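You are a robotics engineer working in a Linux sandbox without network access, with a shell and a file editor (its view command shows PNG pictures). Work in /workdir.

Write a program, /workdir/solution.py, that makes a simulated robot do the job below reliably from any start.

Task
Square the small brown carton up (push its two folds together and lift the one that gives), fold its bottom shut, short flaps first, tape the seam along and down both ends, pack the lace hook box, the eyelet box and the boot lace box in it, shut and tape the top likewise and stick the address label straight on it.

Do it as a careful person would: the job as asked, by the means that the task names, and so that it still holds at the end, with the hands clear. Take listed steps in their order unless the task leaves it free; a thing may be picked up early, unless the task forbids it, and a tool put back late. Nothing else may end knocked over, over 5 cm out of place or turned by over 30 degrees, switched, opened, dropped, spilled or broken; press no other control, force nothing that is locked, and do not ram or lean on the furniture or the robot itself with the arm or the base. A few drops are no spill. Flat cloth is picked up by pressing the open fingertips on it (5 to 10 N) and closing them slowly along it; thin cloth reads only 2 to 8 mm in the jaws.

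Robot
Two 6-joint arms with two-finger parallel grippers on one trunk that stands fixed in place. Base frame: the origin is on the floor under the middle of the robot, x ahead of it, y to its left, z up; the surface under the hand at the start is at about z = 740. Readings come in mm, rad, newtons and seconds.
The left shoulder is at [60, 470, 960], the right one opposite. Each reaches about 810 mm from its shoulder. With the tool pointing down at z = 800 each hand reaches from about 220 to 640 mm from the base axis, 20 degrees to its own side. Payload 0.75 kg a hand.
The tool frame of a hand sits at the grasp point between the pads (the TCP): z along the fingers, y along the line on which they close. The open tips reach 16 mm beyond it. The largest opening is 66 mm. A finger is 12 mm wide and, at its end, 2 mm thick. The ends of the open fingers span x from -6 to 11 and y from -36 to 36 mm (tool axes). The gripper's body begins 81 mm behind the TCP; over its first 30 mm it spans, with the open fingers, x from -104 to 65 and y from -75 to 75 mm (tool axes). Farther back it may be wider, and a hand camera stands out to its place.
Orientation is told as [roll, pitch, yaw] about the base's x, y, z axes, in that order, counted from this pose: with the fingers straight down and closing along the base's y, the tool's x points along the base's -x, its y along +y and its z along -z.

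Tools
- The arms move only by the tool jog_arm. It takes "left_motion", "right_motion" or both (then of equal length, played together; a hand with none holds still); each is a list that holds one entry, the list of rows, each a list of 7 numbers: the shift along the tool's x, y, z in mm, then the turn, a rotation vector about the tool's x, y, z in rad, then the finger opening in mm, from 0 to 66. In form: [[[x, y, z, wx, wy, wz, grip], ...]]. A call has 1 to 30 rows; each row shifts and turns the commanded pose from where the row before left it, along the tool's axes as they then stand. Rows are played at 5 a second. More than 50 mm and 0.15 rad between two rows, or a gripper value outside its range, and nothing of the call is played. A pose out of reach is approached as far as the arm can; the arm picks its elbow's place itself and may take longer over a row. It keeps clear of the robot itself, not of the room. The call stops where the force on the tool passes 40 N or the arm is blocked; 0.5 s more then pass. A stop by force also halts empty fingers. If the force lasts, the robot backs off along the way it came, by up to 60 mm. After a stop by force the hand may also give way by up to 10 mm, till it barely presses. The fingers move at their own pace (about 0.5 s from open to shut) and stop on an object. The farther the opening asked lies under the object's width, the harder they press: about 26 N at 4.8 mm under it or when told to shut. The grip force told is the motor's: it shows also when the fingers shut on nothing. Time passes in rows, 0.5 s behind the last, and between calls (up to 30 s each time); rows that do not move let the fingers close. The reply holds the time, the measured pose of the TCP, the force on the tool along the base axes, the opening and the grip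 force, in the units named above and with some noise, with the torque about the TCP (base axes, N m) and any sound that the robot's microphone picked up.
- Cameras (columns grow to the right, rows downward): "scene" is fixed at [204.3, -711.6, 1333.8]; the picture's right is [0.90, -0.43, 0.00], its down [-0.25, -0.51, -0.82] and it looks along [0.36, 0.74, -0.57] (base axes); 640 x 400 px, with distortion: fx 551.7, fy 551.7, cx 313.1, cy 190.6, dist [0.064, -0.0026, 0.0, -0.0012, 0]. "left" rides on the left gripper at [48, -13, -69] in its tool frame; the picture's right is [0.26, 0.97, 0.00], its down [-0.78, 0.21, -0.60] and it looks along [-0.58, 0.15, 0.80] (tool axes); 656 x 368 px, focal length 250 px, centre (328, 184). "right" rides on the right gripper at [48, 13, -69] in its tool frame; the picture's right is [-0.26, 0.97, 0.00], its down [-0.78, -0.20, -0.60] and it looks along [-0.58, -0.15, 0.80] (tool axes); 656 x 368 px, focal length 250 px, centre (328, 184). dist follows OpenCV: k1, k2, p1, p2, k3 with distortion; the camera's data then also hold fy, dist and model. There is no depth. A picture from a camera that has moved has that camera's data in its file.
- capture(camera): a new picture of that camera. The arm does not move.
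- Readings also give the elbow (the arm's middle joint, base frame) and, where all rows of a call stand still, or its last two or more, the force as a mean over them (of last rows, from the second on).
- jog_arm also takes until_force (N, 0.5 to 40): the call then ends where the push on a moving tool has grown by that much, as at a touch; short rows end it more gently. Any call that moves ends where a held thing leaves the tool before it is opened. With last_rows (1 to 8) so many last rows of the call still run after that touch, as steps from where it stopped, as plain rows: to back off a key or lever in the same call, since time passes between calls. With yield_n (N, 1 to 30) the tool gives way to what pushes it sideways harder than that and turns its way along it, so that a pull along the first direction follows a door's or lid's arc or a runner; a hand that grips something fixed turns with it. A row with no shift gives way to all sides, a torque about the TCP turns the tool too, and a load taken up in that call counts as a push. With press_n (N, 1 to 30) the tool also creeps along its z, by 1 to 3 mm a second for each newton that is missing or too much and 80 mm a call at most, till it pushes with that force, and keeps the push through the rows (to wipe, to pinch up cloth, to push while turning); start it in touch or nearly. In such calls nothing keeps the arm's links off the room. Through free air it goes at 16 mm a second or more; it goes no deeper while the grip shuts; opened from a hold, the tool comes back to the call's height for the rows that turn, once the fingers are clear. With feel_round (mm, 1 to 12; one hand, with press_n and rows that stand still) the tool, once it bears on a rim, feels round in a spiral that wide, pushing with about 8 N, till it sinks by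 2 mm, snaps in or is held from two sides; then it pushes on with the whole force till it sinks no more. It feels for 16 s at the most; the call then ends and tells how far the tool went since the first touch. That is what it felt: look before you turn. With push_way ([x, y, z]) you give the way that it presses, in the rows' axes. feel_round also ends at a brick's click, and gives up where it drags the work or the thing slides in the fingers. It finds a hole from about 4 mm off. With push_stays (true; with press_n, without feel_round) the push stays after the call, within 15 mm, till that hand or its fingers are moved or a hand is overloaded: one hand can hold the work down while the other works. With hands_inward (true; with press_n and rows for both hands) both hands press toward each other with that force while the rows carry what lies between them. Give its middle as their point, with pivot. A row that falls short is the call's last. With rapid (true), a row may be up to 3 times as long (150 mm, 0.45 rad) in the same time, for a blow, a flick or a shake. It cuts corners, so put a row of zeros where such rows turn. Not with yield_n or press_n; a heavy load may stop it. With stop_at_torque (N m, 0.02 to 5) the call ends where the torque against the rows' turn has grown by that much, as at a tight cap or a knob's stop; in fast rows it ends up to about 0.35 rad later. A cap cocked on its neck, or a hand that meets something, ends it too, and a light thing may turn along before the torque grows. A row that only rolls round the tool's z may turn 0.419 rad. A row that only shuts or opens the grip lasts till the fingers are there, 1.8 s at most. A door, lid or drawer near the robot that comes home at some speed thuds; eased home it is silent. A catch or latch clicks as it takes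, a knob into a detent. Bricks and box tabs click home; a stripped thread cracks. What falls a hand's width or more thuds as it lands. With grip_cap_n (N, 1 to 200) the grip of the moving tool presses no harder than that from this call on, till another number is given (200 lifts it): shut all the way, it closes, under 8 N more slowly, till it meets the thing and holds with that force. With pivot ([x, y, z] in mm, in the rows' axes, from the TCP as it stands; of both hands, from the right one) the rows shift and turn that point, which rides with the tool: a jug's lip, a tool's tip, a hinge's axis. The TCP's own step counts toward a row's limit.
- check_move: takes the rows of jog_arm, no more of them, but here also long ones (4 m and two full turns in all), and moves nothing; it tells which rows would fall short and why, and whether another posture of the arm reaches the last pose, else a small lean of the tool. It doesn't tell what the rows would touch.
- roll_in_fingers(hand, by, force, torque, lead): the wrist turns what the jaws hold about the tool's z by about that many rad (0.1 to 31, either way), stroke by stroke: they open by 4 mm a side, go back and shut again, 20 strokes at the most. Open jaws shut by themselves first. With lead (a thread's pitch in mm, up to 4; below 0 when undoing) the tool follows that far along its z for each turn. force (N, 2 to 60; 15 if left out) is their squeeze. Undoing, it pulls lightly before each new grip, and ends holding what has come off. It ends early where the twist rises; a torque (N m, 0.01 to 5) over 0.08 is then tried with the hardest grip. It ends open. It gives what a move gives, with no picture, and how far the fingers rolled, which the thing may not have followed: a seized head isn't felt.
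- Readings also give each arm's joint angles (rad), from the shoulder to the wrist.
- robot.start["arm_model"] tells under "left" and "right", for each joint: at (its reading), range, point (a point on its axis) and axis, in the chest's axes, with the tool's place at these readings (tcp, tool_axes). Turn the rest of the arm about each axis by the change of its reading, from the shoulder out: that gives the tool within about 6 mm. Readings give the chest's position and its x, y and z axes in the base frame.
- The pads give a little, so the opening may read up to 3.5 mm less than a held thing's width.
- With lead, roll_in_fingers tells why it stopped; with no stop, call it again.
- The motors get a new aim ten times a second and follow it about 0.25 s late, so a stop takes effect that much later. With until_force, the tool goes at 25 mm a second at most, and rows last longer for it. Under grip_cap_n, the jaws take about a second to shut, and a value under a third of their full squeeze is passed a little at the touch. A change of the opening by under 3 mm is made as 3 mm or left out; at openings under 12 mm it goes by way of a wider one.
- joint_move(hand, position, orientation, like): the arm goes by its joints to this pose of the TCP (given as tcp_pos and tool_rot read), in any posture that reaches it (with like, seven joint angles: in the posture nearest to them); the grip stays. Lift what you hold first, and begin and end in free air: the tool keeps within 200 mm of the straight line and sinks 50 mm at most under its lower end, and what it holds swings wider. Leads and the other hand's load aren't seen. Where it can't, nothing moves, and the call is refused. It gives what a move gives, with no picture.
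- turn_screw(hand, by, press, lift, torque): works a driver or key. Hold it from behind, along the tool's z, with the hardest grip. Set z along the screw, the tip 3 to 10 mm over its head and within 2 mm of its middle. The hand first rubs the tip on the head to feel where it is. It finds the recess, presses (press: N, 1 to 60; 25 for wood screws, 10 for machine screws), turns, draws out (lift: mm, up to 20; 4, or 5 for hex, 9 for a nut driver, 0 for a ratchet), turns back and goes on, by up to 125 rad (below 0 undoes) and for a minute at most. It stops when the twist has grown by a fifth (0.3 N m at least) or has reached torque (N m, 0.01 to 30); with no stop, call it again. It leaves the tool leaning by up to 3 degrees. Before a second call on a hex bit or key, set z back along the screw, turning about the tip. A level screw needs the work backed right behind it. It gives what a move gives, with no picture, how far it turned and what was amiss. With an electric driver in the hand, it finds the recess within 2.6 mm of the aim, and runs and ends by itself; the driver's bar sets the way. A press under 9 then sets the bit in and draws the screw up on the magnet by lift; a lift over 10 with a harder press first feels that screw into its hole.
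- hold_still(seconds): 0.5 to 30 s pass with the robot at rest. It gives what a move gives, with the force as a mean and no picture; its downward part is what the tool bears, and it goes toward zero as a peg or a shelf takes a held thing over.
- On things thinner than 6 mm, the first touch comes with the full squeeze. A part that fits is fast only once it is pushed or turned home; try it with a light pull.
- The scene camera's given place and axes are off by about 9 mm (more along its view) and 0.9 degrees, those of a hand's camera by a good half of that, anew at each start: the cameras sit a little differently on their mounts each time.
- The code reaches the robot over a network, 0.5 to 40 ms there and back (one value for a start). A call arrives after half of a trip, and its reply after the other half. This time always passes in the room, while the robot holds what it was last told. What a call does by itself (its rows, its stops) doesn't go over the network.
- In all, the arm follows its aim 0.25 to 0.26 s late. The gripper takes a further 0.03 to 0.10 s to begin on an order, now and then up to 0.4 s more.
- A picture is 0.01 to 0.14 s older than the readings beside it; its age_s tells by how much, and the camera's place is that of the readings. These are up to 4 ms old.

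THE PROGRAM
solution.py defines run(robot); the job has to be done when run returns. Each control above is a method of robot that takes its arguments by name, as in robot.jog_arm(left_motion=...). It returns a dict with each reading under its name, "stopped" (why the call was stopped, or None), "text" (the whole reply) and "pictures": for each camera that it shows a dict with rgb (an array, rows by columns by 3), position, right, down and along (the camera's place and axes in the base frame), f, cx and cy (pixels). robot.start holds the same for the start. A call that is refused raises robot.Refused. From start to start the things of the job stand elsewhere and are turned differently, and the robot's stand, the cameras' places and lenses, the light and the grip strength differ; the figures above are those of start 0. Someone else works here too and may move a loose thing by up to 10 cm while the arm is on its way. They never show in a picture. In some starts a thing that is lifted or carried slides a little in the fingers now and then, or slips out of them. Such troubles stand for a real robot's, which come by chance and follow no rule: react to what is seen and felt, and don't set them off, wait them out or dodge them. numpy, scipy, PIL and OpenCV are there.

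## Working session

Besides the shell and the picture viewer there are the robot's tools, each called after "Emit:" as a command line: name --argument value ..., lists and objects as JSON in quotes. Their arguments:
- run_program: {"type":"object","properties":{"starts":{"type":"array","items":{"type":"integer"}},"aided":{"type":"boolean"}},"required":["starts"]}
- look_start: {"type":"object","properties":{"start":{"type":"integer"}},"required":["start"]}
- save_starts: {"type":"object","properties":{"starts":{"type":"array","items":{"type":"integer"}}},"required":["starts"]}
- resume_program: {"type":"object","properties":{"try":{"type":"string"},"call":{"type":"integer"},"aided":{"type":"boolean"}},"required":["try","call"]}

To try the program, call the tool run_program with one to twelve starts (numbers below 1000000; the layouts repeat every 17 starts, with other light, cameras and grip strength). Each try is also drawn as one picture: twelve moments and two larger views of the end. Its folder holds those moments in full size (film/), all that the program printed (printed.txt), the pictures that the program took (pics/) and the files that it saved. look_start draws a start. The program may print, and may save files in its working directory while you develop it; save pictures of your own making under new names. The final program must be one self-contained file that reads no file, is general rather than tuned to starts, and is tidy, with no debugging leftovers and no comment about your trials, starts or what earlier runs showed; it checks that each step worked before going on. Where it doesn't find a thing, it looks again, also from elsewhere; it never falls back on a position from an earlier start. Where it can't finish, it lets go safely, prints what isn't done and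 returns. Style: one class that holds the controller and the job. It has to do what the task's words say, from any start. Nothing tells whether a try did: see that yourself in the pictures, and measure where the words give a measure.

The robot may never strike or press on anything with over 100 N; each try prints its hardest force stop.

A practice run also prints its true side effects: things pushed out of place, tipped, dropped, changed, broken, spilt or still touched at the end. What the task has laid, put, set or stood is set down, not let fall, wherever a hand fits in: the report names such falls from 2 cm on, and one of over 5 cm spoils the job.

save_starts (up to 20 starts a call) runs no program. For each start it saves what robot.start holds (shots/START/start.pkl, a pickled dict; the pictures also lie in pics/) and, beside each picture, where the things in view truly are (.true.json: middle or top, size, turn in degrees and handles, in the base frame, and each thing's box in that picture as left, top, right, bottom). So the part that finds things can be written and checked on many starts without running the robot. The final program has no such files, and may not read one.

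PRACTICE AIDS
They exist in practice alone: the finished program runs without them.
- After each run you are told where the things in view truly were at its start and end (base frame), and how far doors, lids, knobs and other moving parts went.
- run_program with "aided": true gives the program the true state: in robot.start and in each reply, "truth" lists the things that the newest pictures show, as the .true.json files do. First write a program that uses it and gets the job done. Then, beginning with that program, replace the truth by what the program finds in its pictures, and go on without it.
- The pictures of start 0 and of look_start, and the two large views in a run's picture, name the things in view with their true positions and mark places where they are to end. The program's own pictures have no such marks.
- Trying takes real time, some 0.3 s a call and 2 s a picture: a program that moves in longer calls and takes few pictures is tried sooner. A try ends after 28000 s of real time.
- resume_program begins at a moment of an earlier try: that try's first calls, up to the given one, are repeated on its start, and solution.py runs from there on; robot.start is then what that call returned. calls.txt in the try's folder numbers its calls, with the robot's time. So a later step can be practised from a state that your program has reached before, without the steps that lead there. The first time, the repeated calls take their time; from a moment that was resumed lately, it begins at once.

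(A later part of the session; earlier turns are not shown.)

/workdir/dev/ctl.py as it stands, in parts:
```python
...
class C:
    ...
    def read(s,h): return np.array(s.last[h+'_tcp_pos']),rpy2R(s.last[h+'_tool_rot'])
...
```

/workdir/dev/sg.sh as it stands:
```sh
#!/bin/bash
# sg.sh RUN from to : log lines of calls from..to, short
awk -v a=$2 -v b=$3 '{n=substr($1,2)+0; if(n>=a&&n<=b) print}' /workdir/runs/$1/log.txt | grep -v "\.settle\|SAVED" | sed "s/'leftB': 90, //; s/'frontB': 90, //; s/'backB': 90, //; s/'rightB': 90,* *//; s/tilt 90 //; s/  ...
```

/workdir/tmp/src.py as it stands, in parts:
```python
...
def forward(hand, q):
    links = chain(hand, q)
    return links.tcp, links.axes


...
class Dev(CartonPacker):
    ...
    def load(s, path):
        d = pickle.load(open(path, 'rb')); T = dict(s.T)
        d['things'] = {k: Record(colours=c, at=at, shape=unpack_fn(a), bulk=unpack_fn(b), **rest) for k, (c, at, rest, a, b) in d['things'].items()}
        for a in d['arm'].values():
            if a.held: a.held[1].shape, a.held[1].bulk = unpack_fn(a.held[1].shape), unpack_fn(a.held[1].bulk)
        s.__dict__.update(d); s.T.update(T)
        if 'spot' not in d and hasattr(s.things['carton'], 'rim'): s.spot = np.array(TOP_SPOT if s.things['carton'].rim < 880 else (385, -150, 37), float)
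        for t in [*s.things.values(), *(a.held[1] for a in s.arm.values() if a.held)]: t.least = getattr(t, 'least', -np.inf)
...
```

```bash
cd /workdir && W=250 dev/sg.sh 099_start208 272 296 | grep -v "^.*measure" | sed 's/TRUE.*//' ; echo ...; W=250 dev/sg.sh 099_start208 400 440 | sed 's/W 8.*//' 
```

```text
[273 626s] choose right (24,) room 11 [-59 12 149 -95 -55 23] 0.0s
[276 634s] .fetch_gun:1549 L tip[340.1 -224.5 917.6] m[0.9 0.9 2.5] F[0 -1 25] R tip[349.8 -583.4 764.3] m[1.3 -1.8 -1.5] F[-4 4 7] 
[280 637s] .fetch_gun:1551 L tip[340.2 -224.5 917.6] m[1 0.9 2.5] F[0 -1 24] R tip[353.2 -580.9 756.2] m[1 -0.9 2.4] F[-4 3 7] 
[281 639s] .fetch_gun:1552 L tip[338.9 -224.1 917.7] m[-0.2 1.3 2.6] F[-11 19 21] R tip[373.3 -572.6 755.1] m[0.9 -1.3 1.4] F[-6 2 7] 
[282 640s] .fetch_gun:1554 L tip[339 -224.2 917.7] m[-0.1 1.2 2.6] F[-10 18 21] R tip[365.5 -574.8 754.9] m[-0.3 -0.6 1.1] F[3 -2 5] 
[284 643s] .fingers:513 L tip[339.1 -224.3 917.6] m[-0 1.1 2.5] F[-8 14 21] R tip[365.7 -574 753.7] m[-0.1 0.1 -0.1] F[-0 -4 4] w21.6 g33.1 
[285 644s] .fetch_gun:1562 L tip[339.2 -224.4 917.7] m[0.1 1 2.6] F[-7 13 22] R tip[568.6 -521.1 796.6] m[1 2.1 0.6] F[4 -3 -18] w21.6 g32.6 ROLLER[-22.2 -375.2 -116.5] turned[-0.3 0 0.3] axle[0 57.3] 
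[286 648s] .fetch_gun:1563 L tip[339.4 -224.6 917.7] m[0.2 0.8 2.6] F[-5 10 22] R tip[539.1 -613.9 822.4] m[2.3 0.9 1.7] F[2 1 -14] w21.6 g32.9 ROLLER[-92.3 -428.4 -92.7] turned[-0.2 2 0 ] axle[-30.4 11.9] 
[286 648s] choose right (78, -45) room 8 [27 13 67 31 79 78] 0.1s
[289 663s] .start_tape:1662 L tip[339.9 -225.1 917.6] m[0.7 0.3 2.5] F[-1 4 22] R tip[492.8 -131.4 869.4] m[1.9 -0.3 -0.1] F[-19 -11 -14] w21.8 g33.0 ROLLER[126.1 3 -54.2] turned[-1.2 2.4 -0.6] axle[1.5 -1.8] 
[290 664s] SIGHT aside -6
[291 665s] .start_tape:1665 L tip[339.9 -225.1 917.6] m[0.7 0.3 2.5] F[-2 4 24] R tip[489.8 -130.6 869.3] m[-1.1 0.4 -0.2] F[-14 -8 -10] w21.6 g32.3 ROLLER[123.5 5.2 -55 ] turned[-2.1 2.5 -0.7] axle[2.5 -2.1] 
[292 666s] .roll_on_wall:1620 L tip[339.9 -225.1 917.6] m[0.7 0.3 2.5] F[-1 3 23] R tip[467.5 -144.5 864.6] m[-3.1 -0.3 -4.5] F[13 9 -3] w22.1 g32.9 ROLLER[115.2 8.9 -60.2] turned[2.2 2.5 3.8] axle[-1.7 -3 ] 
[293 668s] .roll_on_wall:1620 L tip[339.9 -225.1 917.6] m[0.8 0.3 2.5] F[-1 3 23] R tip[463.8 -147.5 869.8] m[-3.4 -1.2 0.7] F[-18 -9 -14] w22.4 g32.4 ROLLER[115.6 7.3 -55.4] turned[0.6 2.7 5.3] axle[-0.5 -2.9] 
[294 669s] .roll_on_wall:1620 L tip[340 -225.2 917.6] m[0.8 0.2 2.5] F[-1 3 23] R tip[460.8 -149.3 869.6] m[-3 -0.8 0.3] F[-16 -7 -15] w22.7 g34.0 ROLLER[116.2 7.1 -56.3] turned[0.4 2.8 6.1] axle[-0.4 -3 ] 
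[295 670s] .roll_on_wall:1620 L tip[340 -225.2 917.6] m[0.8 0.2 2.5] F[-1 2 23] R tip[460.9 -149.9 869.8] m[0.5 0.8 0.4] F[-10 -5 -13] w22.7 g33.1 ROLLER[116.1 7.4 -56.2] turned[1.8 2.8 6.1] axle[-1.7 -3.1] 
[296 671s] .roll_on_wall:1620 L tip[340 -225.2 917.6] m[0.8 0.2 2.6] F[-0 2 22] R tip[453.9 -153.9 870.5] m[-3.1 -1 0.9] F[-10 -4 -12] w23.0 g32.5 ROLLER[114.1 -1.9 -55.6] turned[0.4 2.6 6.2] axle[-2.6 -2.8] 
...
[400 858s] .finish_tape:1695 L tip[285.7 -174.7 932.3] m[-2 -0.3 -2.8] F[8 -18 -2] R tip[422.1 -157.2 926.4] m[-0.4 1 0.8] F[6 3 19] w21.6 g33.2 ROLLER[73.9 -5.3 10.5] turned[-0.6 0 -0.4] axle[-1.4 -0.1] 
[401 859s] .finish_tape:1695 L tip[328.8 -156.7 934.2] m[-1.8 -0.1 -0.9] F[-4 16 1] R tip[422 -157.2 926.4] m[-0.5 0.9 0.8] F[7 3 18] w21.6 g33.0 ROLLER[73.9 -5.3 10.5] turned[-0.6 0 -0.4] axle[-1.4 -0.1] 
[402 860s] .finish_tape:1696 L tip[328.8 -157.9 918.3] m[-1.8 -1.3 3.2] F[0 -2 19] R tip[422 -157.1 926.2] m[-0.5 1.1 0.6] F[5 3 16] w21.6 g32.1 ROLLER[75 -5 10.5] turned[-0 -0.1 0 ] axle[-2 -0.2] 
[403 864s] !! jog_arm [heard: rip, rip] [0.8 -1.9 20.8] [8 4.8 11.8]
[403 864s] .roll_on_top:1616 L tip[328.4 -158.6 918.4] m[-2.1 -1.9 3.3] F[1 -2 21] R tip[380.3 -189.9 919.1] m[0.7 -1.6 -1.9] F[8 5 12] w22.4 g33.2 ROLLER[40.6 -6.9 11.2] turned[-0.1 0.1 5.4] axle[-1.6 0.1] 
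[404 867s] !! jog_arm [heard: rip, rip] [0.3 -0.9 19.8] [7.8 4.2 10.2]
[404 867s] .roll_on_top:1616 L tip[328.2 -158.7 918.4] m[-2.4 -2 3.3] F[0 -1 20] R tip[343.2 -214.4 916.9] m[1.1 0.2 -1.5] F[8 4 10] w22.4 g33.2 ROLLER[-4.7 -5.8 9.9] turned[0.6 -0.5 5.3] axle[-2.2 -0 ] 
[405 869s] !! jog_arm [heard: rip] [-1.4 -0.9 19.1] [5.6 5.4 11.6]
[405 869s] .roll_on_top:1616 L tip[328 -158.8 918.4] m[-2.6 -2.1 3.3] F[-1 -1 19] R tip[308 -239 915.6] m[2.6 1.3 0.3] F[6 5 12] w22.7 g32.8 ROLLER[-46.5 -2.8 10.6] turned[0.4 -0.1 5.7] axle[-1.9 0 ] 
[406 872s] !! jog_arm [heard: rip, rip] [1.2 -4.6 21 ] [6.1 4.7 14.3]
[406 872s] .roll_on_top:1616 L tip[327.8 -158.8 918.3] m[-2.7 -2.1 3.2] F[1 -5 21] R tip[270.7 -263.3 913.8] m[2.8 3.4 2.4] F[6 5 14] w22.7 g32.8 ROLLER[-89.7 -2.5 11.3] turned[-1.4 -0.4 6.4] axle[-0.8 1 ] 
[407 873s] .finish_tape:1701 L tip[327.8 -158.8 918.3] m[-2.7 -2.1 3.2] F[0 -4 20] R tip[283.4 -253.2 929.9] m[0.1 2.7 -0.6] F[7 2 2] w21.6 g32.6 ROLLER[-93.9 -2 12.1] turned[-0.2 -0.7 -0.4] axle[-2.1 -0 ] 
[408 874s] .finish_tape:1702 L tip[327.2 -159.1 918.4] m[-3.3 -2.5 3.3] F[1 -8 27] ROLLER[-93.9 -2 12.1] turned[-0.4 -0.6 -0.7] axle[-2.1 -0 ] 
[408 874s] TROUBLE tape1 the right arm cannot reach its place @shut_and_tape>finish_tape>round_near_edge>roll>move
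[409 876s] !! jog_arm [heard: snap] [1.1 -8.7 26 ] [-3.4 5 -13 ]
[410 880s] !! jog_arm [heard: thud, thud, stopped in row 15 (right hand): the held thing left the tool; the commanded pose is now the measured one] [0.8 3 -0.1] [-0.6 -1.5 -2.3]
[411 882s] .fingers:513 L tip[328 -158.8 918.6] m[0.3 0.1 0.2] F[1 1 0] 
[418 899s] .fingers:513 L tip[380.6 469.7 1096.2] m[-0.5 -0.3 -3.5] F[7 2 3] 
[427 916s] measure carton [69, 70, 71] from [357.6 -201.3 35.1 86.3 90 90 90 90 ] to [359 -197.6 36.8 87 60.7 75.9 78.5 90 ] sup 0.79 sh 0.98 TRUE [352.4 -197.3 861 ] -143.0 
[427 916s] choose right (58, 0) room 15 [50 -36 140 -10 45 19] 0.0s
[429 921s] .push_back:1349 R tip[253.8 -275.1 851 ] m[-1.5 0.1 0 ] F[-1 2 5] 
[431 924s] .push_back:1352 R tip[290.1 -247.6 850.2] m[1.4 -0.8 -0.8] F[-7 -5 1] TRUE [371.4 -184.6 861 ] -142.0 
[432 925s] .push_back:1354 R tip[272.2 -260.4 849.9] m[1.4 -1 -1.1] F[9 6 -4] 
[440 938s] measure carton [72, 73, 74] from [376 -185.7 35 87 60.7 75.9 78.5 90 ] to [379.2 -184.5 37.6 88.6 90 82.8 81.6 75.9] sup 0.70 sh 0.98 TRUE [371.4 -184.6 861 ] -142.0 
[440 938s] ===== tape1
```

```bash
cd /workdir && grep -n "measure carton\|=====\|calibrate" runs/099_start208/log.txt | sed "s/'leftB.*//; s/  */ /g" | cut -c1-250 | head -34;  W=250 dev/sg.sh 099_start208 384 399 | grep -o "^\[[0-9]* \|\.[a-z_]*:[0-9]*\|R tip.*\|choose.*\|WHY.*" | paste -s | sed 's/\t\[/\n[/g' | cut -c1-200
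```

```text
1:[0 0s] ===== survey
2:[8 8s] measure carton [3] from [ 395. -185. -95. 2.] to [ 398.4 -186.7 -96. 2. ] sup 0.98 sh 1.00 TRUE [ 396. -182. 742.] -97.0 tilt 0 W 2.0 {}
3:[69 187s] measure carton [3] from [ 398.4 -186.7 -96. 2. ] to [ 398.4 -186.8 -96. 2. ] sup 0.98 sh 1.00 TRUE [ 396. -182. 742.] -97.0 tilt 0 W 2.0 {}
4:[69 187s] measure carton [26] from [ 398.4 -186.7 -96. 2. ] to [ 398.4 -186.7 -96. 2. ] sup 0.99 sh 1.00 TRUE [ 396. -182. 742.] -97.0 tilt 0 W 2.0 {}
5:[69 187s] calibrate 0.92 [ 400.9 -183.2 -97.2 2. ] TRUE [ 396. -182. 742.] -97.0 tilt 0 W 2.0 {} {'left': array([ 0.2, -0. , 0.2, 0.4, -3.3, 0.4]), 'right': array([-0.3, 0.6, -0.9, 0.5, -0.4, -3.4])} {'scene': array([ 5.1, -5. , -4.9, 0.5, -0.3, -0
13:[80 207s] ===== room
15:[81 208s] ===== square
17:[83 212s] measure carton [32] from [ 400.9 -183.2 -97.2 2. ] to [ 402. -183.9 -96.7 2. ] sup 0.97 sh 0.99 TRUE [ 396. -182. 742.] -97.0 tilt 0 W 2.0 {}
23:[92 228s] measure carton [33, 34] from [ 385. -180. -97. 2.] to [ 389.1 -178.7 -97.1 2. ] sup 0.98 sh 0.99 TRUE [ 384. -178. 742.] -97.0 tilt 0 W 2.0 {}
25:[95 238s] measure carton [35] from [ 389.1 -178.7 -97.1 2. ] to [ 389.1 -179.5 -97.5 2. ] sup 0.88 sh 0.99 TRUE [ 384. -178. 742.] -97.0 tilt 0 W 2.0 {}
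27:[99 248s] measure carton [36, 37] from [ 389.1 -179.5 -97.5 2. ] to [ 388.6 -179.1 -97.7 2. ] sup 0.93 sh 0.99 TRUE [ 384. -178. 742.] -97.0 tilt 0 W 2.0 {}
50:[129 332s] measure carton [38, 39] from [ 389.1 -175.8 -97.7 90. ] to [ 392.8 -167.5 -97.5 91.5] sup 0.88 sh 0.99 TRUE [ 388. -168. 742.] -97.0 tilt 0 W 92.2 {}
52:[130 333s] ===== stand
54:[132 340s] measure carton [40] from [ 392.8 -167.5 -97.5 91.5] to [ 393.2 -171.4 -97.3 91.2] sup 0.77 sh 0.99 TRUE [ 388. -168. 742.] -97.0 tilt 0 W 92.2 {}
71:[155 378s] measure carton [41, 42, 43] from [ 350. -185. 92. 91.2 0. 0. 0. 0. ] to [ 350.2 -178.9 92.3 89.8 -2.6 -0.2 0.5 3. ] sup 0.85 sh 0.97 TRUE [ 343.7 -176.7 861. ] -88.0 tilt 90 W 89.8 {'backB': -5}
73:[156 379s] ===== short
83:[176 428s] measure carton [44, 45, 46] from [ 350.2 -178.9 92.3 89.8 -2.6 50. 0.5 50. ] to [ 348.5 -179. 94.2 89.8 -4.4 44.6 0.5 33.7] sup 0.85 sh 0.98 TRUE [ 341.7 -177.5 861. ] -87.0 tilt 90 W 89.0 {'backB': -5, 
85:[177 430s] ===== crease1
102:[199 483s] measure carton [47, 48] from [ 348.5 -179. 94.2 89.8 -4.4 90. 0.5 33.7] to [ 352.7 -185.7 94.2 90.7 -2.9 90. -0.8 49. ] sup 0.90 sh 0.99 TRUE [ 345.6 -187. 861. ] -86.0 tilt 90 W 89.2 {'backB': -5, 
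103:[199 483s] measure carton [47, 48] from [ 350. -198.9 94.2 89.8 -4.4 90. 0.5 33.7] to [ 352.4 -185.8 94.2 90.6 -3.2 88.6 -0.6 39.8] sup 0.88 sh 0.99 TRUE [ 345.6 -187. 861. ] -86.0 tilt 90 W 89.2 {'backB': -5, 
104:[199 483s] measure carton [47, 48] from [ 351.4 -218.9 94.2 89.8 -4.4 90. 0.5 33.7] to [ 352.8 -185.7 94.3 90.6 -2.9 88.4 -0.8 48.2] sup 0.89 sh 0.99 TRUE [ 345.6 -187. 861. ] -86.0 tilt 90 W 89.2 {'backB': -5, 
121:[224 544s] measure carton [49, 50, 51] from [ 352.7 -185.7 94.2 90.7 -2.9 90. -0.8 90. ] to [ 349.4 -180.1 95.5 89.2 -4.8 67. 0.9 90. ] sup 0.84 sh 0.98 TRUE [ 343.6 -177.2 861. ] -85.0 tilt 90 W 88.0 {'backB': -5, 
122:[224 544s] measure carton [49, 50, 51] from [ 351.3 -165.8 94.2 90.7 -2.9 90. -0.8 90. ] to [ 349.4 -179.9 95.5 89.1 -4.8 85.5 0.9 88.4] sup 0.85 sh 0.98 TRUE [ 343.6 -177.2 861. ] -85.0 tilt 90 W 88.0 {'backB': -5, 
123:[224 544s] measure carton [49, 50, 51] from [ 349.8 -145.8 94.2 90.7 -2.9 90. -0.8 90. ] to [ 349.3 -180.1 95.5 89.4 -4.9 74.3 1. 37. ] sup 0.83 sh 0.98 TRUE [ 343.6 -177.2 861. ] -85.0 tilt 90 W 88.0 {'backB': -5, 
125:[225 547s] ===== shift1
127:[227 552s] measure carton [52] from [ 349.4 -179.9 95.5 89.1 -4.8 85.5 0.9 88.4] to [ 348.5 -178.8 94.7 87.4 -4.8 90. -14.1 86.6] sup 0.93 sh 1.00 TRUE [ 343.6 -177.2 861. ] -85.0 tilt 90 W 88.0 {'backB': -5, 
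145:[251 587s] measure carton [53, 54, 55] from [ 379. -190. 35. 87.4 -4.8 90. -14.1 86.6] to [ 381.5 -192.8 32.6 88.4 -2.7 90. 1.5 83.1] sup 0.81 sh 0.98 TRUE [ 373.4 -190.6 861. ] -145.0 tilt 90 W 87.3 {'backB': -5, 
147:[252 589s] ===== tape1
162:[273 626s] measure carton [58, 59] from [ 381.5 -192.8 32.6 88.4 90. 90. 90. 90. ] to [ 380.8 -194.8 32.8 85.7 90. 90. 90. 90. ] sup 0.75 sh 0.98 TRUE [ 376.2 -195. 861. ] -147.0 tilt 90 W 87.2 {'backB': 90, 
226:[352 772s] measure carton [61, 62, 63] from [ 380.8 -194.8 32.8 85.7 90. 90. 90. 90. ] to [ 363.9 -198. 34.9 88.5 51.9 90. 58.7 78.1] sup 0.80 sh 0.98 TRUE [ 356.3 -198.7 861. ] -145.0 tilt 90 W 87.2 {'backB': 53, 
227:[352 772s] ===== tape1
241:[372 809s] measure carton [66, 67] from [ 363.9 -198. 34.9 88.5 90. 90. 90. 90. ] to [ 362.1 -198.1 35.1 86.3 90. 90. 90. 90. ] sup 0.89 sh 0.99 TRUE [ 357.3 -199.7 861. ] -145.0 tilt 90 W 87.2 {'backB': 90, 
291:[427 916s] measure carton [69, 70, 71] from [ 357.6 -201.3 35.1 86.3 90. 90. 90. 90. ] to [ 359. -197.6 36.8 87. 60.7 75.9 78.5 90. ] sup 0.79 sh 0.98 TRUE [ 352.4 -197.3 861. ] -143.0 tilt 90 W 87.2 {'backB': 90, 
297:[440 938s] measure carton [72, 73, 74] from [ 376. -185.7 35. 87. 60.7 75.9 78.5 90. ] to [ 379.2 -184.5 37.6 88.6 90. 82.8 81.6 75.9] sup 0.70 sh 0.98 TRUE [ 371.4 -184.6 861. ] -142.0 tilt 90 W 87.2 {'backB': 90, 
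[384 	.fetch_gun:1563	R tip[596.6 -599.3 824.1] m[2.2 -2 3.4] F[0 -1 -13] w21.6 g33.0 ROLLER[-35 -456.5 -91.3] turned[-0.5 0.9 -0.3] axle[-32.8 12.9] 
[384 	WHY [joint4@22/34, joint4@22/34, self/s20@26/33, joint4@22/34, joint4@22/34, self/s20@26/33, joint4@21/33, joint4@21/33]
[384 	choose right (78, -45) room 1 [28 10 71 31 79 76] 0.1s
[387 	.start_tape:1662	R tip[472 -130.1 871 ] m[2.4 -0.2 1.5] F[-17 -10 -15] w21.6 g32.8 ROLLER[125.9 1 -42.3] turned[0.9 0.9 -0.6] axle[-0.3 -0.9] 
[390 
[391 	.start_tape:1665	R tip[467.5 -129.2 867.5] m[-2.1 0.7 -2 ] F[2 0 1] w21.6 g33.1 ROLLER[122.1 3.8 -45.9] turned[0.9 0.9 -0.9] axle[-0.6 -1.2] 
[392 
[392 	.roll_on_wall:1620	R tip[446.7 -144.8 863.5] m[-3.1 -0.9 -5.6] F[23 14 2] w22.4 g33.4 ROLLER[115.4 2.7 -49.5] turned[-0.8 1 4.3] axle[1 -0.9] TRUE [357.4 -199.6 861 ] -145.0 W 87.3 {left
[393 	.touch_wall:1628	R tip[440.5 -150.9 868.8] m[0.6 -0.1 -0.6] F[-11 -5 -13] w23.2 g33.5 ROLLER[116.2 -1.4 -45.5] turned[-1.1 0.3 6.5] axle[1.3 -0.1] 
[394 
[394 	.roll_on_wall:1620	R tip[433.9 -151 895.5] m[-2.9 -5.4 -7.4] F[25 14 5] w23.5 g32.9 ROLLER[115.1 -8.5 -17.6] turned[-3.7 -0.1 7 ] axle[0.8 0.9] TRUE [352.5 -198.2 862 ] -143.0 W 87.3 {le
[395 	.start_tape:1672	R tip[452.2 -132.3 899.3] m[-3.2 0.3 -6.2] F[17 10 3] w21.8 g33.0 ROLLER[116.4 -0.8 -15.7] turned[0.6 0.4 0.6] axle[-2.3 -0.8] TRUE [352.4 -197.3 861 ] -143.0 W 87.2 {le
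[396 	.start_tape:1672	R tip[451.3 -131.9 938.9] m[-4.1 0.7 -1.6] F[-16 -8 -15] w21.6 g33.3 ROLLER[115.1 -0.5 23.3] turned[-0.4 0.5 0.4] axle[-1.2 -0.8] 
[397 	.start_tape:1674	R tip[426.6 -153.9 935.1] m[-0.8 0.8 -5.4] F[16 8 6] w21.6 g33.3 ROLLER[81.1 -3.2 19.4] turned[0.5 0.4 0 ] axle[-2 -1] 
[398 
[398 	.roll_on_top:1616	R tip[422.3 -157.5 926.2] m[-0.2 0.6 0.6] F[9 4 21] w21.6 g33.7 ROLLER[73.9 -5.3 10.5] turned[-0.6 0 -0.3] axle[-1.4 -0.1] 
[399 	.finish_tape:1695	R tip[422 -157.3 926.3] m[-0.5 0.8 0.7] F[8 4 20] w21.6 g32.8 ROLLER[73.9 -5.3 10.5] turned[-0.6 0 -0.4] axle[-1.4 -0.1] 
```

```bash
cd /workdir && W=230 dev/sg.sh 099_start199 540 600 | sed 's/W 8.*//' | head -50
```

```text
[540 1133s] .pick:1840 L tip[396.8 52.6 786.5] m[-1.1 0.5 1.5] F[-8 11 3] 
[542 1135s] .pick:1842 L tip[400.1 51.4 758.4] m[2.1 -0.7 -1.6] F[-0 -1 5] 
[545 1139s] .fingers:513 L tip[397.9 52.5 759.9] m[-0 0.4 -0.1] F[5 -8 -1] w42.8 g26.0 
[546 1140s] .pick:1847 L tip[397 51.6 829 ] m[-0.9 -0.5 -1 ] F[1 0 -8] w42.8 g25.7 
[548 1143s] .set_down:502 L tip[363 41.5 777.1] m[-0 1.5 -2.9] F[1 -3 4] w42.8 g26.0 
[551 1145s] .set_down:505 L tip[365.1 38.5 775.5] m[2.1 -1.5 3.5] F[-4 9 3] w42.8 g26.0 
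[552 1146s] .set_down:505 L tip[364.7 37.5 771.9] m[1.7 -2.5 3.9] F[-2 4 3] w42.8 g25.9 
[553 1147s] .set_down:505 L tip[365.1 36.5 768.8] m[2.1 -3.5 4.8] F[2 -1 4] w42.8 g26.0 
[554 1148s] .set_down:505 L tip[365.1 36.8 764.2] m[2.1 -3.2 4.2] F[1 1 4] w42.8 g26.1 
[555 1149s] .set_down:505 L tip[365 36.7 760.8] m[2 -3.3 4.8] F[0 -2 4] w42.8 g26.1 
[556 1151s] .fingers:513 L tip[364.6 36.6 760 ] m[1.6 -3.4 4 ] F[0 -3 3] 
[557 1153s] .lay_down:1886 L tip[363.2 39 850.5] m[0.2 -1 4.5] F[1 -1 -7] 
[558 1156s] choose right (0, 76, 22, -4) room 16 [64 51 45 -13 78 66] 0.0s
[561 1165s] measure boot lace box [96] from [360 40 0 749] to [364.6 38.5 -0.2 749 ] sup 1.00 sh 0.95 TRUE [360.0, 36.0, 764.0] -90.0 tilt 0
[562 1167s] .pick:1840 R tip[382.6 37.1 788.5] m[-5.2 -1.3 -2.3] F[-12 -21 2] 
[564 1169s] .pick:1842 R tip[388.7 37.7 766.3] m[0.8 -0.7 0.5] F[4 6 4] 
[567 1172s] .fingers:513 R tip[387.4 39.3 765.7] m[-0.5 0.9 -0.1] F[-4 -7 3] w42.8 g25.6 
[568 1174s] .pick:1847 R tip[387.6 37.6 835.7] m[-0.2 -0.8 -0.1] F[0 -1 -8] w42.8 g25.8 
[568 1174s] choose right 1 room 84 [42 9 96 9 64 -40] 0.0s
[569 1177s] !! jog_arm [heard: thud, thud, stopped in row 11 (right hand): the held thing left the tool; the commanded pose is now the measured one] [-1.5 1.6 -2.7] [-4.8 -9.9 -3.5]
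[569 1177s] TROUBLE pack2 the move was stopped (stopped in row 11 (right hand): the held thing left the tool; the commanded pose is now the measured one) @pack>prepare>travel
[573 1188s] .fingers:513 L tip[378 469.3 1095.6] m[-0 -0.2 0.3] F[-1 1 -1] 
[579 1198s] .fingers:513 L tip[380.6 470.6 1097 ] m[-0.6 0.6 -2.6] F[6 -1 4] 
[588 1218s] measure carton [97, 98, 99] from [359.1 -182.6 53.6 92 0.6 2.6 1.8 0.9] to [358.5 -182.6 55.2 91.2 2.2 -0.1 0.9 2.1] sup 0.83 sh 0.96 TRUE [354.9 -182.6 792 ] 54.0 
[588 1218s] ===== pack2
[592 1225s] measure boot lace box [100, 101] from [364.6 38.5 -0.2 749 ] to [667.6 -218.3 -44.4 749 ] sup 0.04 sh 0.07 TRUE [77.0, 430.0, 15.0] -93.0 tilt 0
[592 1225s] measure boot lace box [100, 101] from [667.6 -218.3 -44.4 740 ] to [767 -208.8 -92.5 740 ] sup 0.41 sh 0.88 TRUE [77.0, 430.0, 15.0] -93.0 tilt 0
[596 1234s] measure carton [102, 103] from [358.5 -182.6 55.2 91.2 2.2 -0.1 0.9 2.1] to [360.1 -182.7 53.7 91.1 1.1 1.8 1.1 1.9] sup 0.80 sh 0.84 TRUE [354.9 -182.6 792 ] 54.0 
[596 1234s] TROUBLE pack2 there is no place to pass the boot lace box on @pack>pass_on>passing_place
[599 1240s] .fingers:513 L tip[379.8 471.5 1098.3] m[-1.4 1.5 -1.3] F[5 -1 1] 
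```

```bash
cd /workdir && ls runs/099_start199 runs/099_start199/film; grep -n "^ *56[789]\b" runs/099_start199/calls.txt | cut -c1-600; python3 - <<'EOF'
exec(open('/workdir/dev/off.py').read())
T=pickle.load(open('runs/099_start199/trace.pkl','rb'))
for t in T:
    if 567<=t['n']<=570: print(t['n'],t['h'],t['who'],t['rows'],np.degrees(t['cmd']),np.degrees(t['q']),forward(t['h'],t['q'])[0])
EOF
```

```text
runs/099_start199:
calls.txt
film
film.png
log.txt
pics
printed.txt
shots.pkl
solution.py
trace.pkl

runs/099_start199/film:
00_0s.png
01_76s.png
02_192s.png
03_355s.png
04_625s.png
05_768s.png
06_918s.png
07_1128s.png
08_1278s.png
09_1332s.png
10_1388s.png
11_1433s.png
567:567 1172.3 s jog_arm
568:568 1173.8 s jog_arm
569:569 1177.4 s jog_arm
567 right fingers 7 [59.3 60.8 41.9 -9.2 72.9 65. ] [59.7 60.5 44.3 -9.1 71.8 65.3] [385.1  26.8 781.1]
568 right play 5 [59.3 53.5 37.4 -8.5 81.8 62.8] [59.6 55.3 41.  -8.5 80.1 63.3] [384.7  25.7 850.9]
569 right travel 16 [66.4 31.1 61.1 18.  49.9 26.6] [66.4 32.6 61.5 18.  50.  26.6] [ 268.6  125.8 1004.8]
570 right play 6 [64.9 22.1 54.1 16.3 64.6 29.4] [65.3 25.3 54.5 15.9 64.3 29.7] [ 263.5   89.8 1103.8]
```

View /workdir/runs/099_start199/film.png

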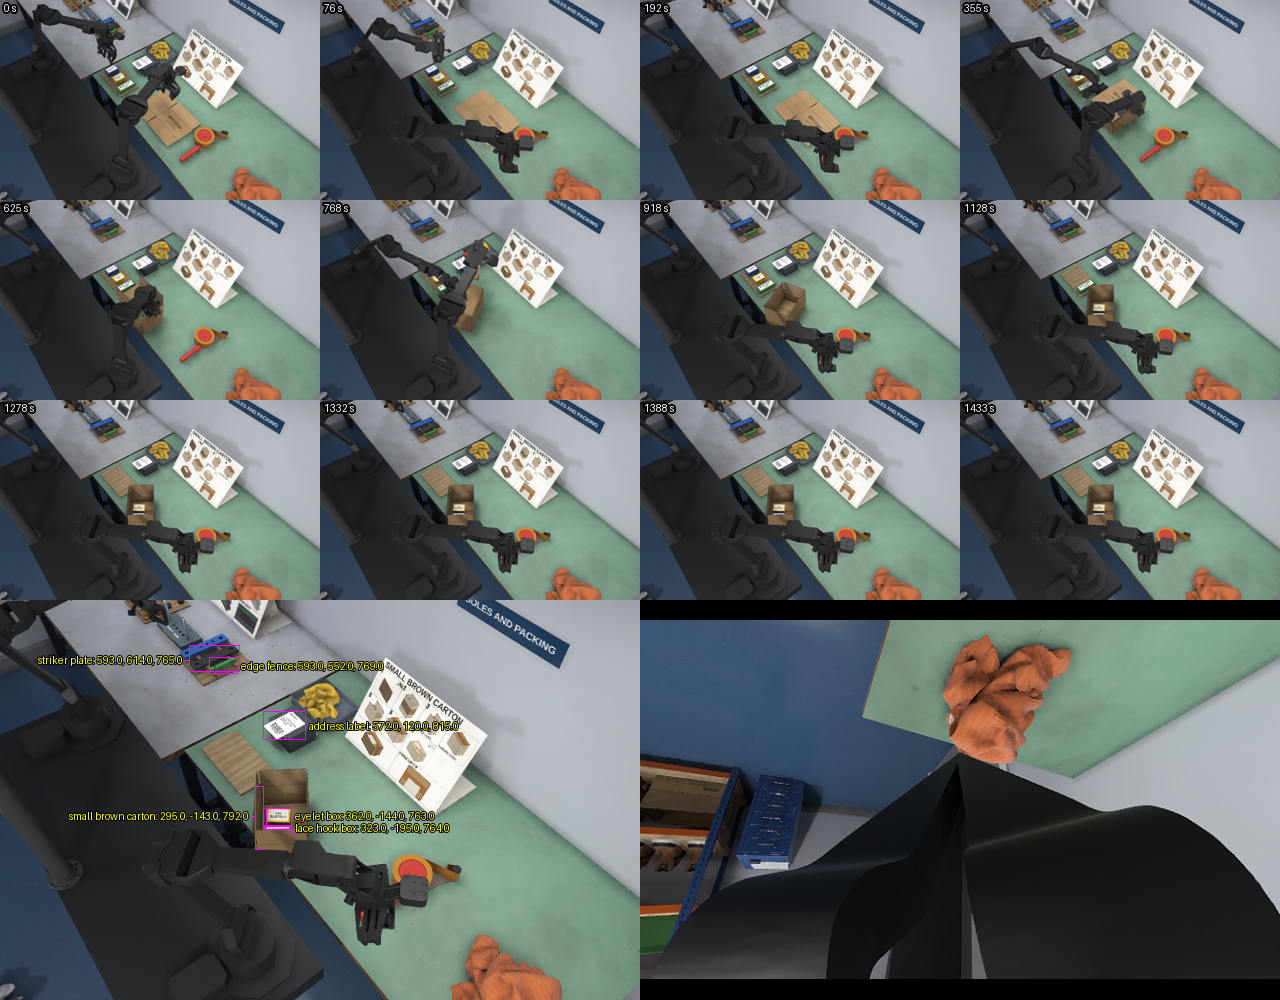

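```bash
cd /workdir && W=200 dev/sg.sh 099_start204 455 665 | sed 's/W 8.*//; s/(the readings.*measured one//' | grep -v "\.fingers.*L tip\[3[78]\|set_down" | head -90
```

```text
[455 984s] .carry_by_flap:1278 R tip[408.8 -226.8 863.9] m[-0.7 -0.6 -0.6] F[2 2 5] 
[456 987s] .fingers:513 R tip[408.4 -227.2 862.9] m[-1.1 -1 -1.6] F[0 1 7] w2.4 g24.0 TRUE [380.4 -163 792 ] 26.0 
[457 989s] .carry_by_flap:1284 R tip[418.7 -224.1 889.7] m[-2 -1.4 -2.8] F[-8 -6 0] w2.4 g23.6 TRUE [368.9 -185.5 808 ] 54.0 tilt 86 
[467 999s] .fingers:513 R tip[419.4 -223.4 859.4] m[-1.4 -0.6 -1 ] F[1 1 3] w35.4 g0.1 
[468 1000s] .shift_carton:1328 R tip[417 -220.5 941.9] m[-1.6 0.7 1.4] F[-0 -1 -6] w35.4 g0.0 
[475 1016s] measure carton [78, 79, 80] from [364 -180 53 92.3 1.9 3.4 0.9 1.4] to [364.2 -180.7 53.1 92.2 3 2.3 1.7 1 ] sup 0.95 sh 0.98 TRUE [366.9 -180.5 792 ] 54.0 
[476 1017s] ===== pack0
[480 1026s] measure carton [81, 82] from [364.2 -180.7 53.1 92.2 3 2.3 1.7 1 ] to [364.4 -181.6 53.2 92.8 3.3 2.7 0.7 15.3] sup 0.93 sh 0.99 TRUE [366.9 -180.5 792 ] 54.0 
[480 1026s] choose left (0, 70, 0, 2) room 14 [59 11 116 -24 43 71] 0.0s
[482 1030s] measure lace hook box [83] from [337.6 155.8 -4.7 749 ] to [335.9 154.6 -4.8 749 ] sup 0.98 sh 1.00 TRUE [338.0, 154.0, 766.0] 86.0 tilt 0
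[483 1031s] .pick:1840 L tip[339.8 153 791.2] m[0.9 -1.4 1.2] F[-5 7 3] 
[487 1035s] .pick:1842 L tip[338.8 152.9 767.8] m[-0.1 -1.5 2.8] F[1 -1 6] 
[489 1038s] .fingers:513 L tip[338.7 154.5 765.2] m[-0.2 0.2 0.2] F[-5 6 4] w49.7 g23.4 
[490 1039s] .pick:1847 L tip[337.6 157.1 831.9] m[-1.3 2.7 -3.1] F[0 0 -11] w49.7 g23.9 
[500 1052s] .fingers:513 L tip[303.6 -3.5 756.6] m[0.7 -3.5 4.6] F[0 -1 0] 
[501 1054s] .lay_down:1886 L tip[303.1 -3 842.4] m[0.1 -3 0.4] F[-0 -1 -6] 
[502 1057s] choose right (0, 66, 20, -4) room 21 [73 34 80 -26 61 85] 0.0s
[505 1067s] measure lace hook box [84] from [300 0 0 740] to [302.8 -1.9 0.3 740 ] sup 1.00 sh 1.00 TRUE [303.0, -3.0, 757.0] 90.0 tilt 0
[506 1068s] .pick:1840 R tip[324.1 -3.9 785.4] m[-2.9 -2.1 -1.8] F[-5 -14 3] TRUE [342 -208 742] 37.0 tilt 0 
[508 1070s] .pick:1842 R tip[328.2 0.7 764.3] m[1.2 2.5 2 ] F[1 4 4] 
[512 1075s] .fingers:513 R tip[327.9 0.3 763.6] m[0.9 2.1 1.3] F[-5 -13 1] w49.7 g23.7 
[513 1076s] .pick:1847 R tip[328.3 -1 829.9] m[1.3 0.8 -2.4] F[-0 -2 -9] w49.7 g24.0 
[513 1076s] choose right 1 room 80 [39 3 106 18 54 -48] 0.0s
[518 1085s] .pack:1927 R tip[357.1 -152 908.1] m[2.7 7.5 17.4] F[-1 -3 26] w49.7 g23.2 TRUE [347 -207 742] 35.0 tilt 0 
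[519 1088s] .pack:1928 R tip[332.5 -156 908.6] m[2.4 12.6 17.8] F[-6 -1 15] w49.7 g23.7 
[521 1089s] !! jog_arm [stopped in row 1 (right hand): the force on the tool passed its limit at 40 N ] [-1.5 0.2 -3 ]
[521 1089s] TROUBLE pack0 the move was stopped (stopped in row 1 (right hand): the force on the tool passed its limit at 40 N (the readings are from after the stop); the commanded pose is now the meas
[534 1109s] .fingers:513 R tip[330.8 -0.2 772.8] m[3.8 1.6 3.5] F[1 3 -6] 
[535 1110s] .lay_down:1886 R tip[330.5 1.1 867.7] m[3.5 3 8.4] F[-1 0 -6] 
[542 1126s] .fingers:513 R tip[282.6 -699.5 1097.1] m[-1.2 0.9 -2.5] F[6 -4 2] 
[554 1151s] measure carton [85, 86, 87] from [364.4 -181.6 53.2 92.8 3.3 2.7 0.7 15.3] to [342.1 -187 35 90.9 28.1 30.3 -7 13.1] sup 0.62 sh 0.98 TRUE [346 -209 742] 35.0 tilt 0 
[554 1151s] WHY [base#1/s25@6/10, base#1/s29@6/10, base#1/s25@6/10, joint5@9/10, straight@8/10, joint3@9/10, base#1/s25@5/10, joint5@6/10]
[554 1151s] choose right (68, 0) room -8 [56 -24 142 -12 41 28] 0.0s
[554 1151s] ===== pack0
[558 1155s] measure boot lace box [88, 89] from [350.9 326.4 -4.9 749 ] to [350.1 323.7 -4.8 749 ] sup 0.79 sh 0.81 TRUE [351.0, 325.0, 764.0] 86.0 tilt 0
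[562 1160s] measure eyelet box [90, 91] from [345.7 241.7 -5 749 ] to [344.2 239.3 -5.5 749 ] sup 0.86 sh 0.80 TRUE [344.0, 241.0, 765.0] 86.0 tilt 0
[566 1167s] measure lace hook box [92, 93] from [302.8 -1.9 0.3 740 ] to [303.8 -1 0.3 740 ] sup 0.95 sh 0.93 TRUE [306.0, -1.0, 757.0] 91.0 tilt 0
[570 1177s] measure carton [94, 95] from [342.1 -187 35 90.9 28.1 30.3 -7 13.1] to [330.6 -190.5 34.7 91.5 3.3 17.2 -10.7 20.6] sup 0.72 sh 0.99 TRUE [346 -209 742] 35.0 tilt 0 
[570 1177s] choose right (0, 66, 20, -4) room 21 [72 34 80 -26 60 84] 0.0s
[573 1185s] measure lace hook box [96] from [303.8 -1 0.3 740 ] to [305.7 0.1 0.9 740 ] sup 1.00 sh 1.00 TRUE [306.0, -1.0, 757.0] 91.0 tilt 0
[574 1187s] .pick:1840 R tip[328.4 -0.5 787.7] m[-1.5 -1 0.4] F[-5 -14 4] 
[578 1190s] .pick:1842 R tip[330.3 -1 762.7] m[0.4 -1.5 0.5] F[1 2 4] 
[580 1193s] .fingers:513 R tip[329.1 0.9 761.4] m[-0.8 0.4 -0.9] F[-4 -12 4] w49.7 g24.2 
[581 1194s] .pick:1847 R tip[329.3 -0.1 827.4] m[-0.6 -0.7 -4.9] F[0 0 -9] w49.7 g23.8 
[581 1194s] choose right -1 room 81 [51 -2 112 -19 53 50] 0.0s
[586 1202s] .pack:1927 R tip[358.1 -198.5 906.3] m[5 2.2 15.5] F[-4 -1 21] w49.7 g24.3 TRUE [348 -208 742] 35.0 tilt 0 
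[587 1205s] .pack:1928 R tip[352.5 -221.6 907.1] m[9.5 3.1 16.4] F[-1 -5 10] w49.7 g23.8 TRUE [348 -208 742] 35.0 tilt 0 
[589 1207s] !! jog_arm [stopped in row 1 (right hand): the force on the tool passed its limit at 40 N ] [-1 0.1 -1.9] 
[589 1207s] TROUBLE pack0 the move was stopped (stopped in row 1 (right hand): the force on the tool passed its limit at 40 N (the readings are from after the stop); the commanded pose is now the meas
[602 1223s] .fingers:513 R tip[331.4 -0.2 759 ] m[1.5 -0.7 0.7] F[-3 -8 3] 
[603 1224s] .lay_down:1886 R tip[331.6 0.8 852.1] m[1.7 0.3 3.8] F[-0 -2 -7] 
[609 1239s] .fingers:513 R tip[283.6 -697.8 1098.5] m[-0.2 2.5 -1.2] F[5 -4 2] 
[621 1265s] measure carton [97, 98, 99] from [330.6 -190.5 34.7 91.5 3.3 17.2 -10.7 20.6] to [334.9 -193.1 34.9 89.1 29.4 2.8 -7.6 18.9] sup 0.41 sh 0.96 TRUE [347 -208 742] 35.0 tilt 0 
[621 1265s] measure carton [97, 98, 99] from [315 -205 30 91.5 3.3 17.2 -10.7 20.6] to [318.6 -194 27.8 82.8 21.8 0 -3.6 79.5] sup 0.21 sh 0.95 TRUE [347 -208 742] 35.0 tilt 0 
[625 1275s] measure carton [100, 101] from [285 -245 130 91.5 3.3 17.2 -10.7 20.6] to [291.1 -193.9 124.3 85.1 -11.7 17.2 -10.7 20.6] sup 0.94 sh 0.98 TRUE [347 -208 742] 35.0 tilt 0 
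[625 1275s] choose right (58, 0) room 16 [12 10 109 -150 -77 56] 0.0s
[628 1289s] .push_back:1349 R tip[362.3 -301.5 782.8] m[-1.8 -0.6 -0.7] F[4 1 6] 
[631 1295s] .push_back:1352 R tip[262.1 -231 786 ] m[2 4.1 2.5] F[6 5 -10] TRUE [307 -152 742] 2.0 tilt 0 
[632 1296s] !! jog_arm ["right hand out of reach, approached as far as the arm can: row 1 (row 1: the arm would meet the robots body; short by 14.0 mm and 0.0 rad)"] [4.2 -0.5 -0.1] [6.5 7.2 -7.9]
[632 1296s] .push_back:1354 R tip[256.3 -236.3 784.9] m[0 0 0] F[6 7 -8] TRUE [307 -152 742] 1.0 tilt 0 
[632 1296s] WHY [base#1/s26@6/10, base#1/s29@7/10, base#1/s26@6/10, base#1/s29@8/10, base#1/s26@6/10, base#1/s29@6/10, base#1/s26@6/10, base#1/s29@6/10]
[632 1296s] choose right (68, 0) room 1 [74 21 89 -21 79 117] 0.1s
[636 1308s] !! jog_arm [stopped in row 4 (right hand): the force on the tool passed its limit at 47 N ] [-0.3 0.2 -3 ]
[636 1308s] .push_back:1349 R tip[244.8 -84.9 891.4] m[0 0 0] F[-2 -2 3] TRUE [307 -152 743] 1.0 tilt 2 
[636 1308s] ===== pack0
[641 1312s] measure boot lace box [102, 103] from [350.1 323.7 -4.8 749 ] to [350.5 323.8 -4.8 749 ] sup 0.82 sh 0.81 TRUE [351.0, 325.0, 764.0] 86.0 tilt 0
[645 1317s] measure eyelet box [104, 105] from [344.2 239.3 -5.5 749 ] to [344.2 239.1 -5.1 749 ] sup 0.86 sh 0.80 TRUE [344.0, 241.0, 765.0] 86.0 tilt 0
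[649 1324s] measure lace hook box [106, 107] from [305.7 0.1 0.9 740 ] to [305.7 -3.3 0.8 740 ] sup 0.79 sh 0.56 TRUE [308.0, -3.0, 757.0] 92.0 tilt 0
[649 1324s] measure lace hook box [106, 107] from [180 -235 30 740] to [150 -247 30 740] sup 0.00 sh 0.89 TRUE [308.0, -3.0, 757.0] 92.0 tilt 0
[655 1334s] measure lace hook box [108, 109, 110] from [305 0 10 740] to [306 -3.4 1.1 740 ] sup 0.97 sh 0.99 TRUE [308.0, -3.0, 757.0] 92.0 tilt 0
[661 1345s] measure carton [111, 112] from [324.2 -150 53 85.1 -11.7 17.2 -10.7 20.6] to [307.2 -129.7 0.7 91.3 75 14.4 0.2 6.1] sup 0.72 sh 0.99 TRUE [307 -152 742] 1.0 tilt 0 
[661 1345s] TROUBLE pack0 there is no place to pass the lace hook box on @pack>pass_on>passing_place
[662 1348s] .fingers:513 R tip[282.6 -703 1099.2] m[-1.1 -2.6 -0.5] F[7 -5 5] TRUE [307 -152 742] 1.0 tilt 0 
[665 1353s] .fingers:513 L tip[288.1 30.3 1039 ] m[-1.1 -0.2 2.1] F[4 -8 1] 
```

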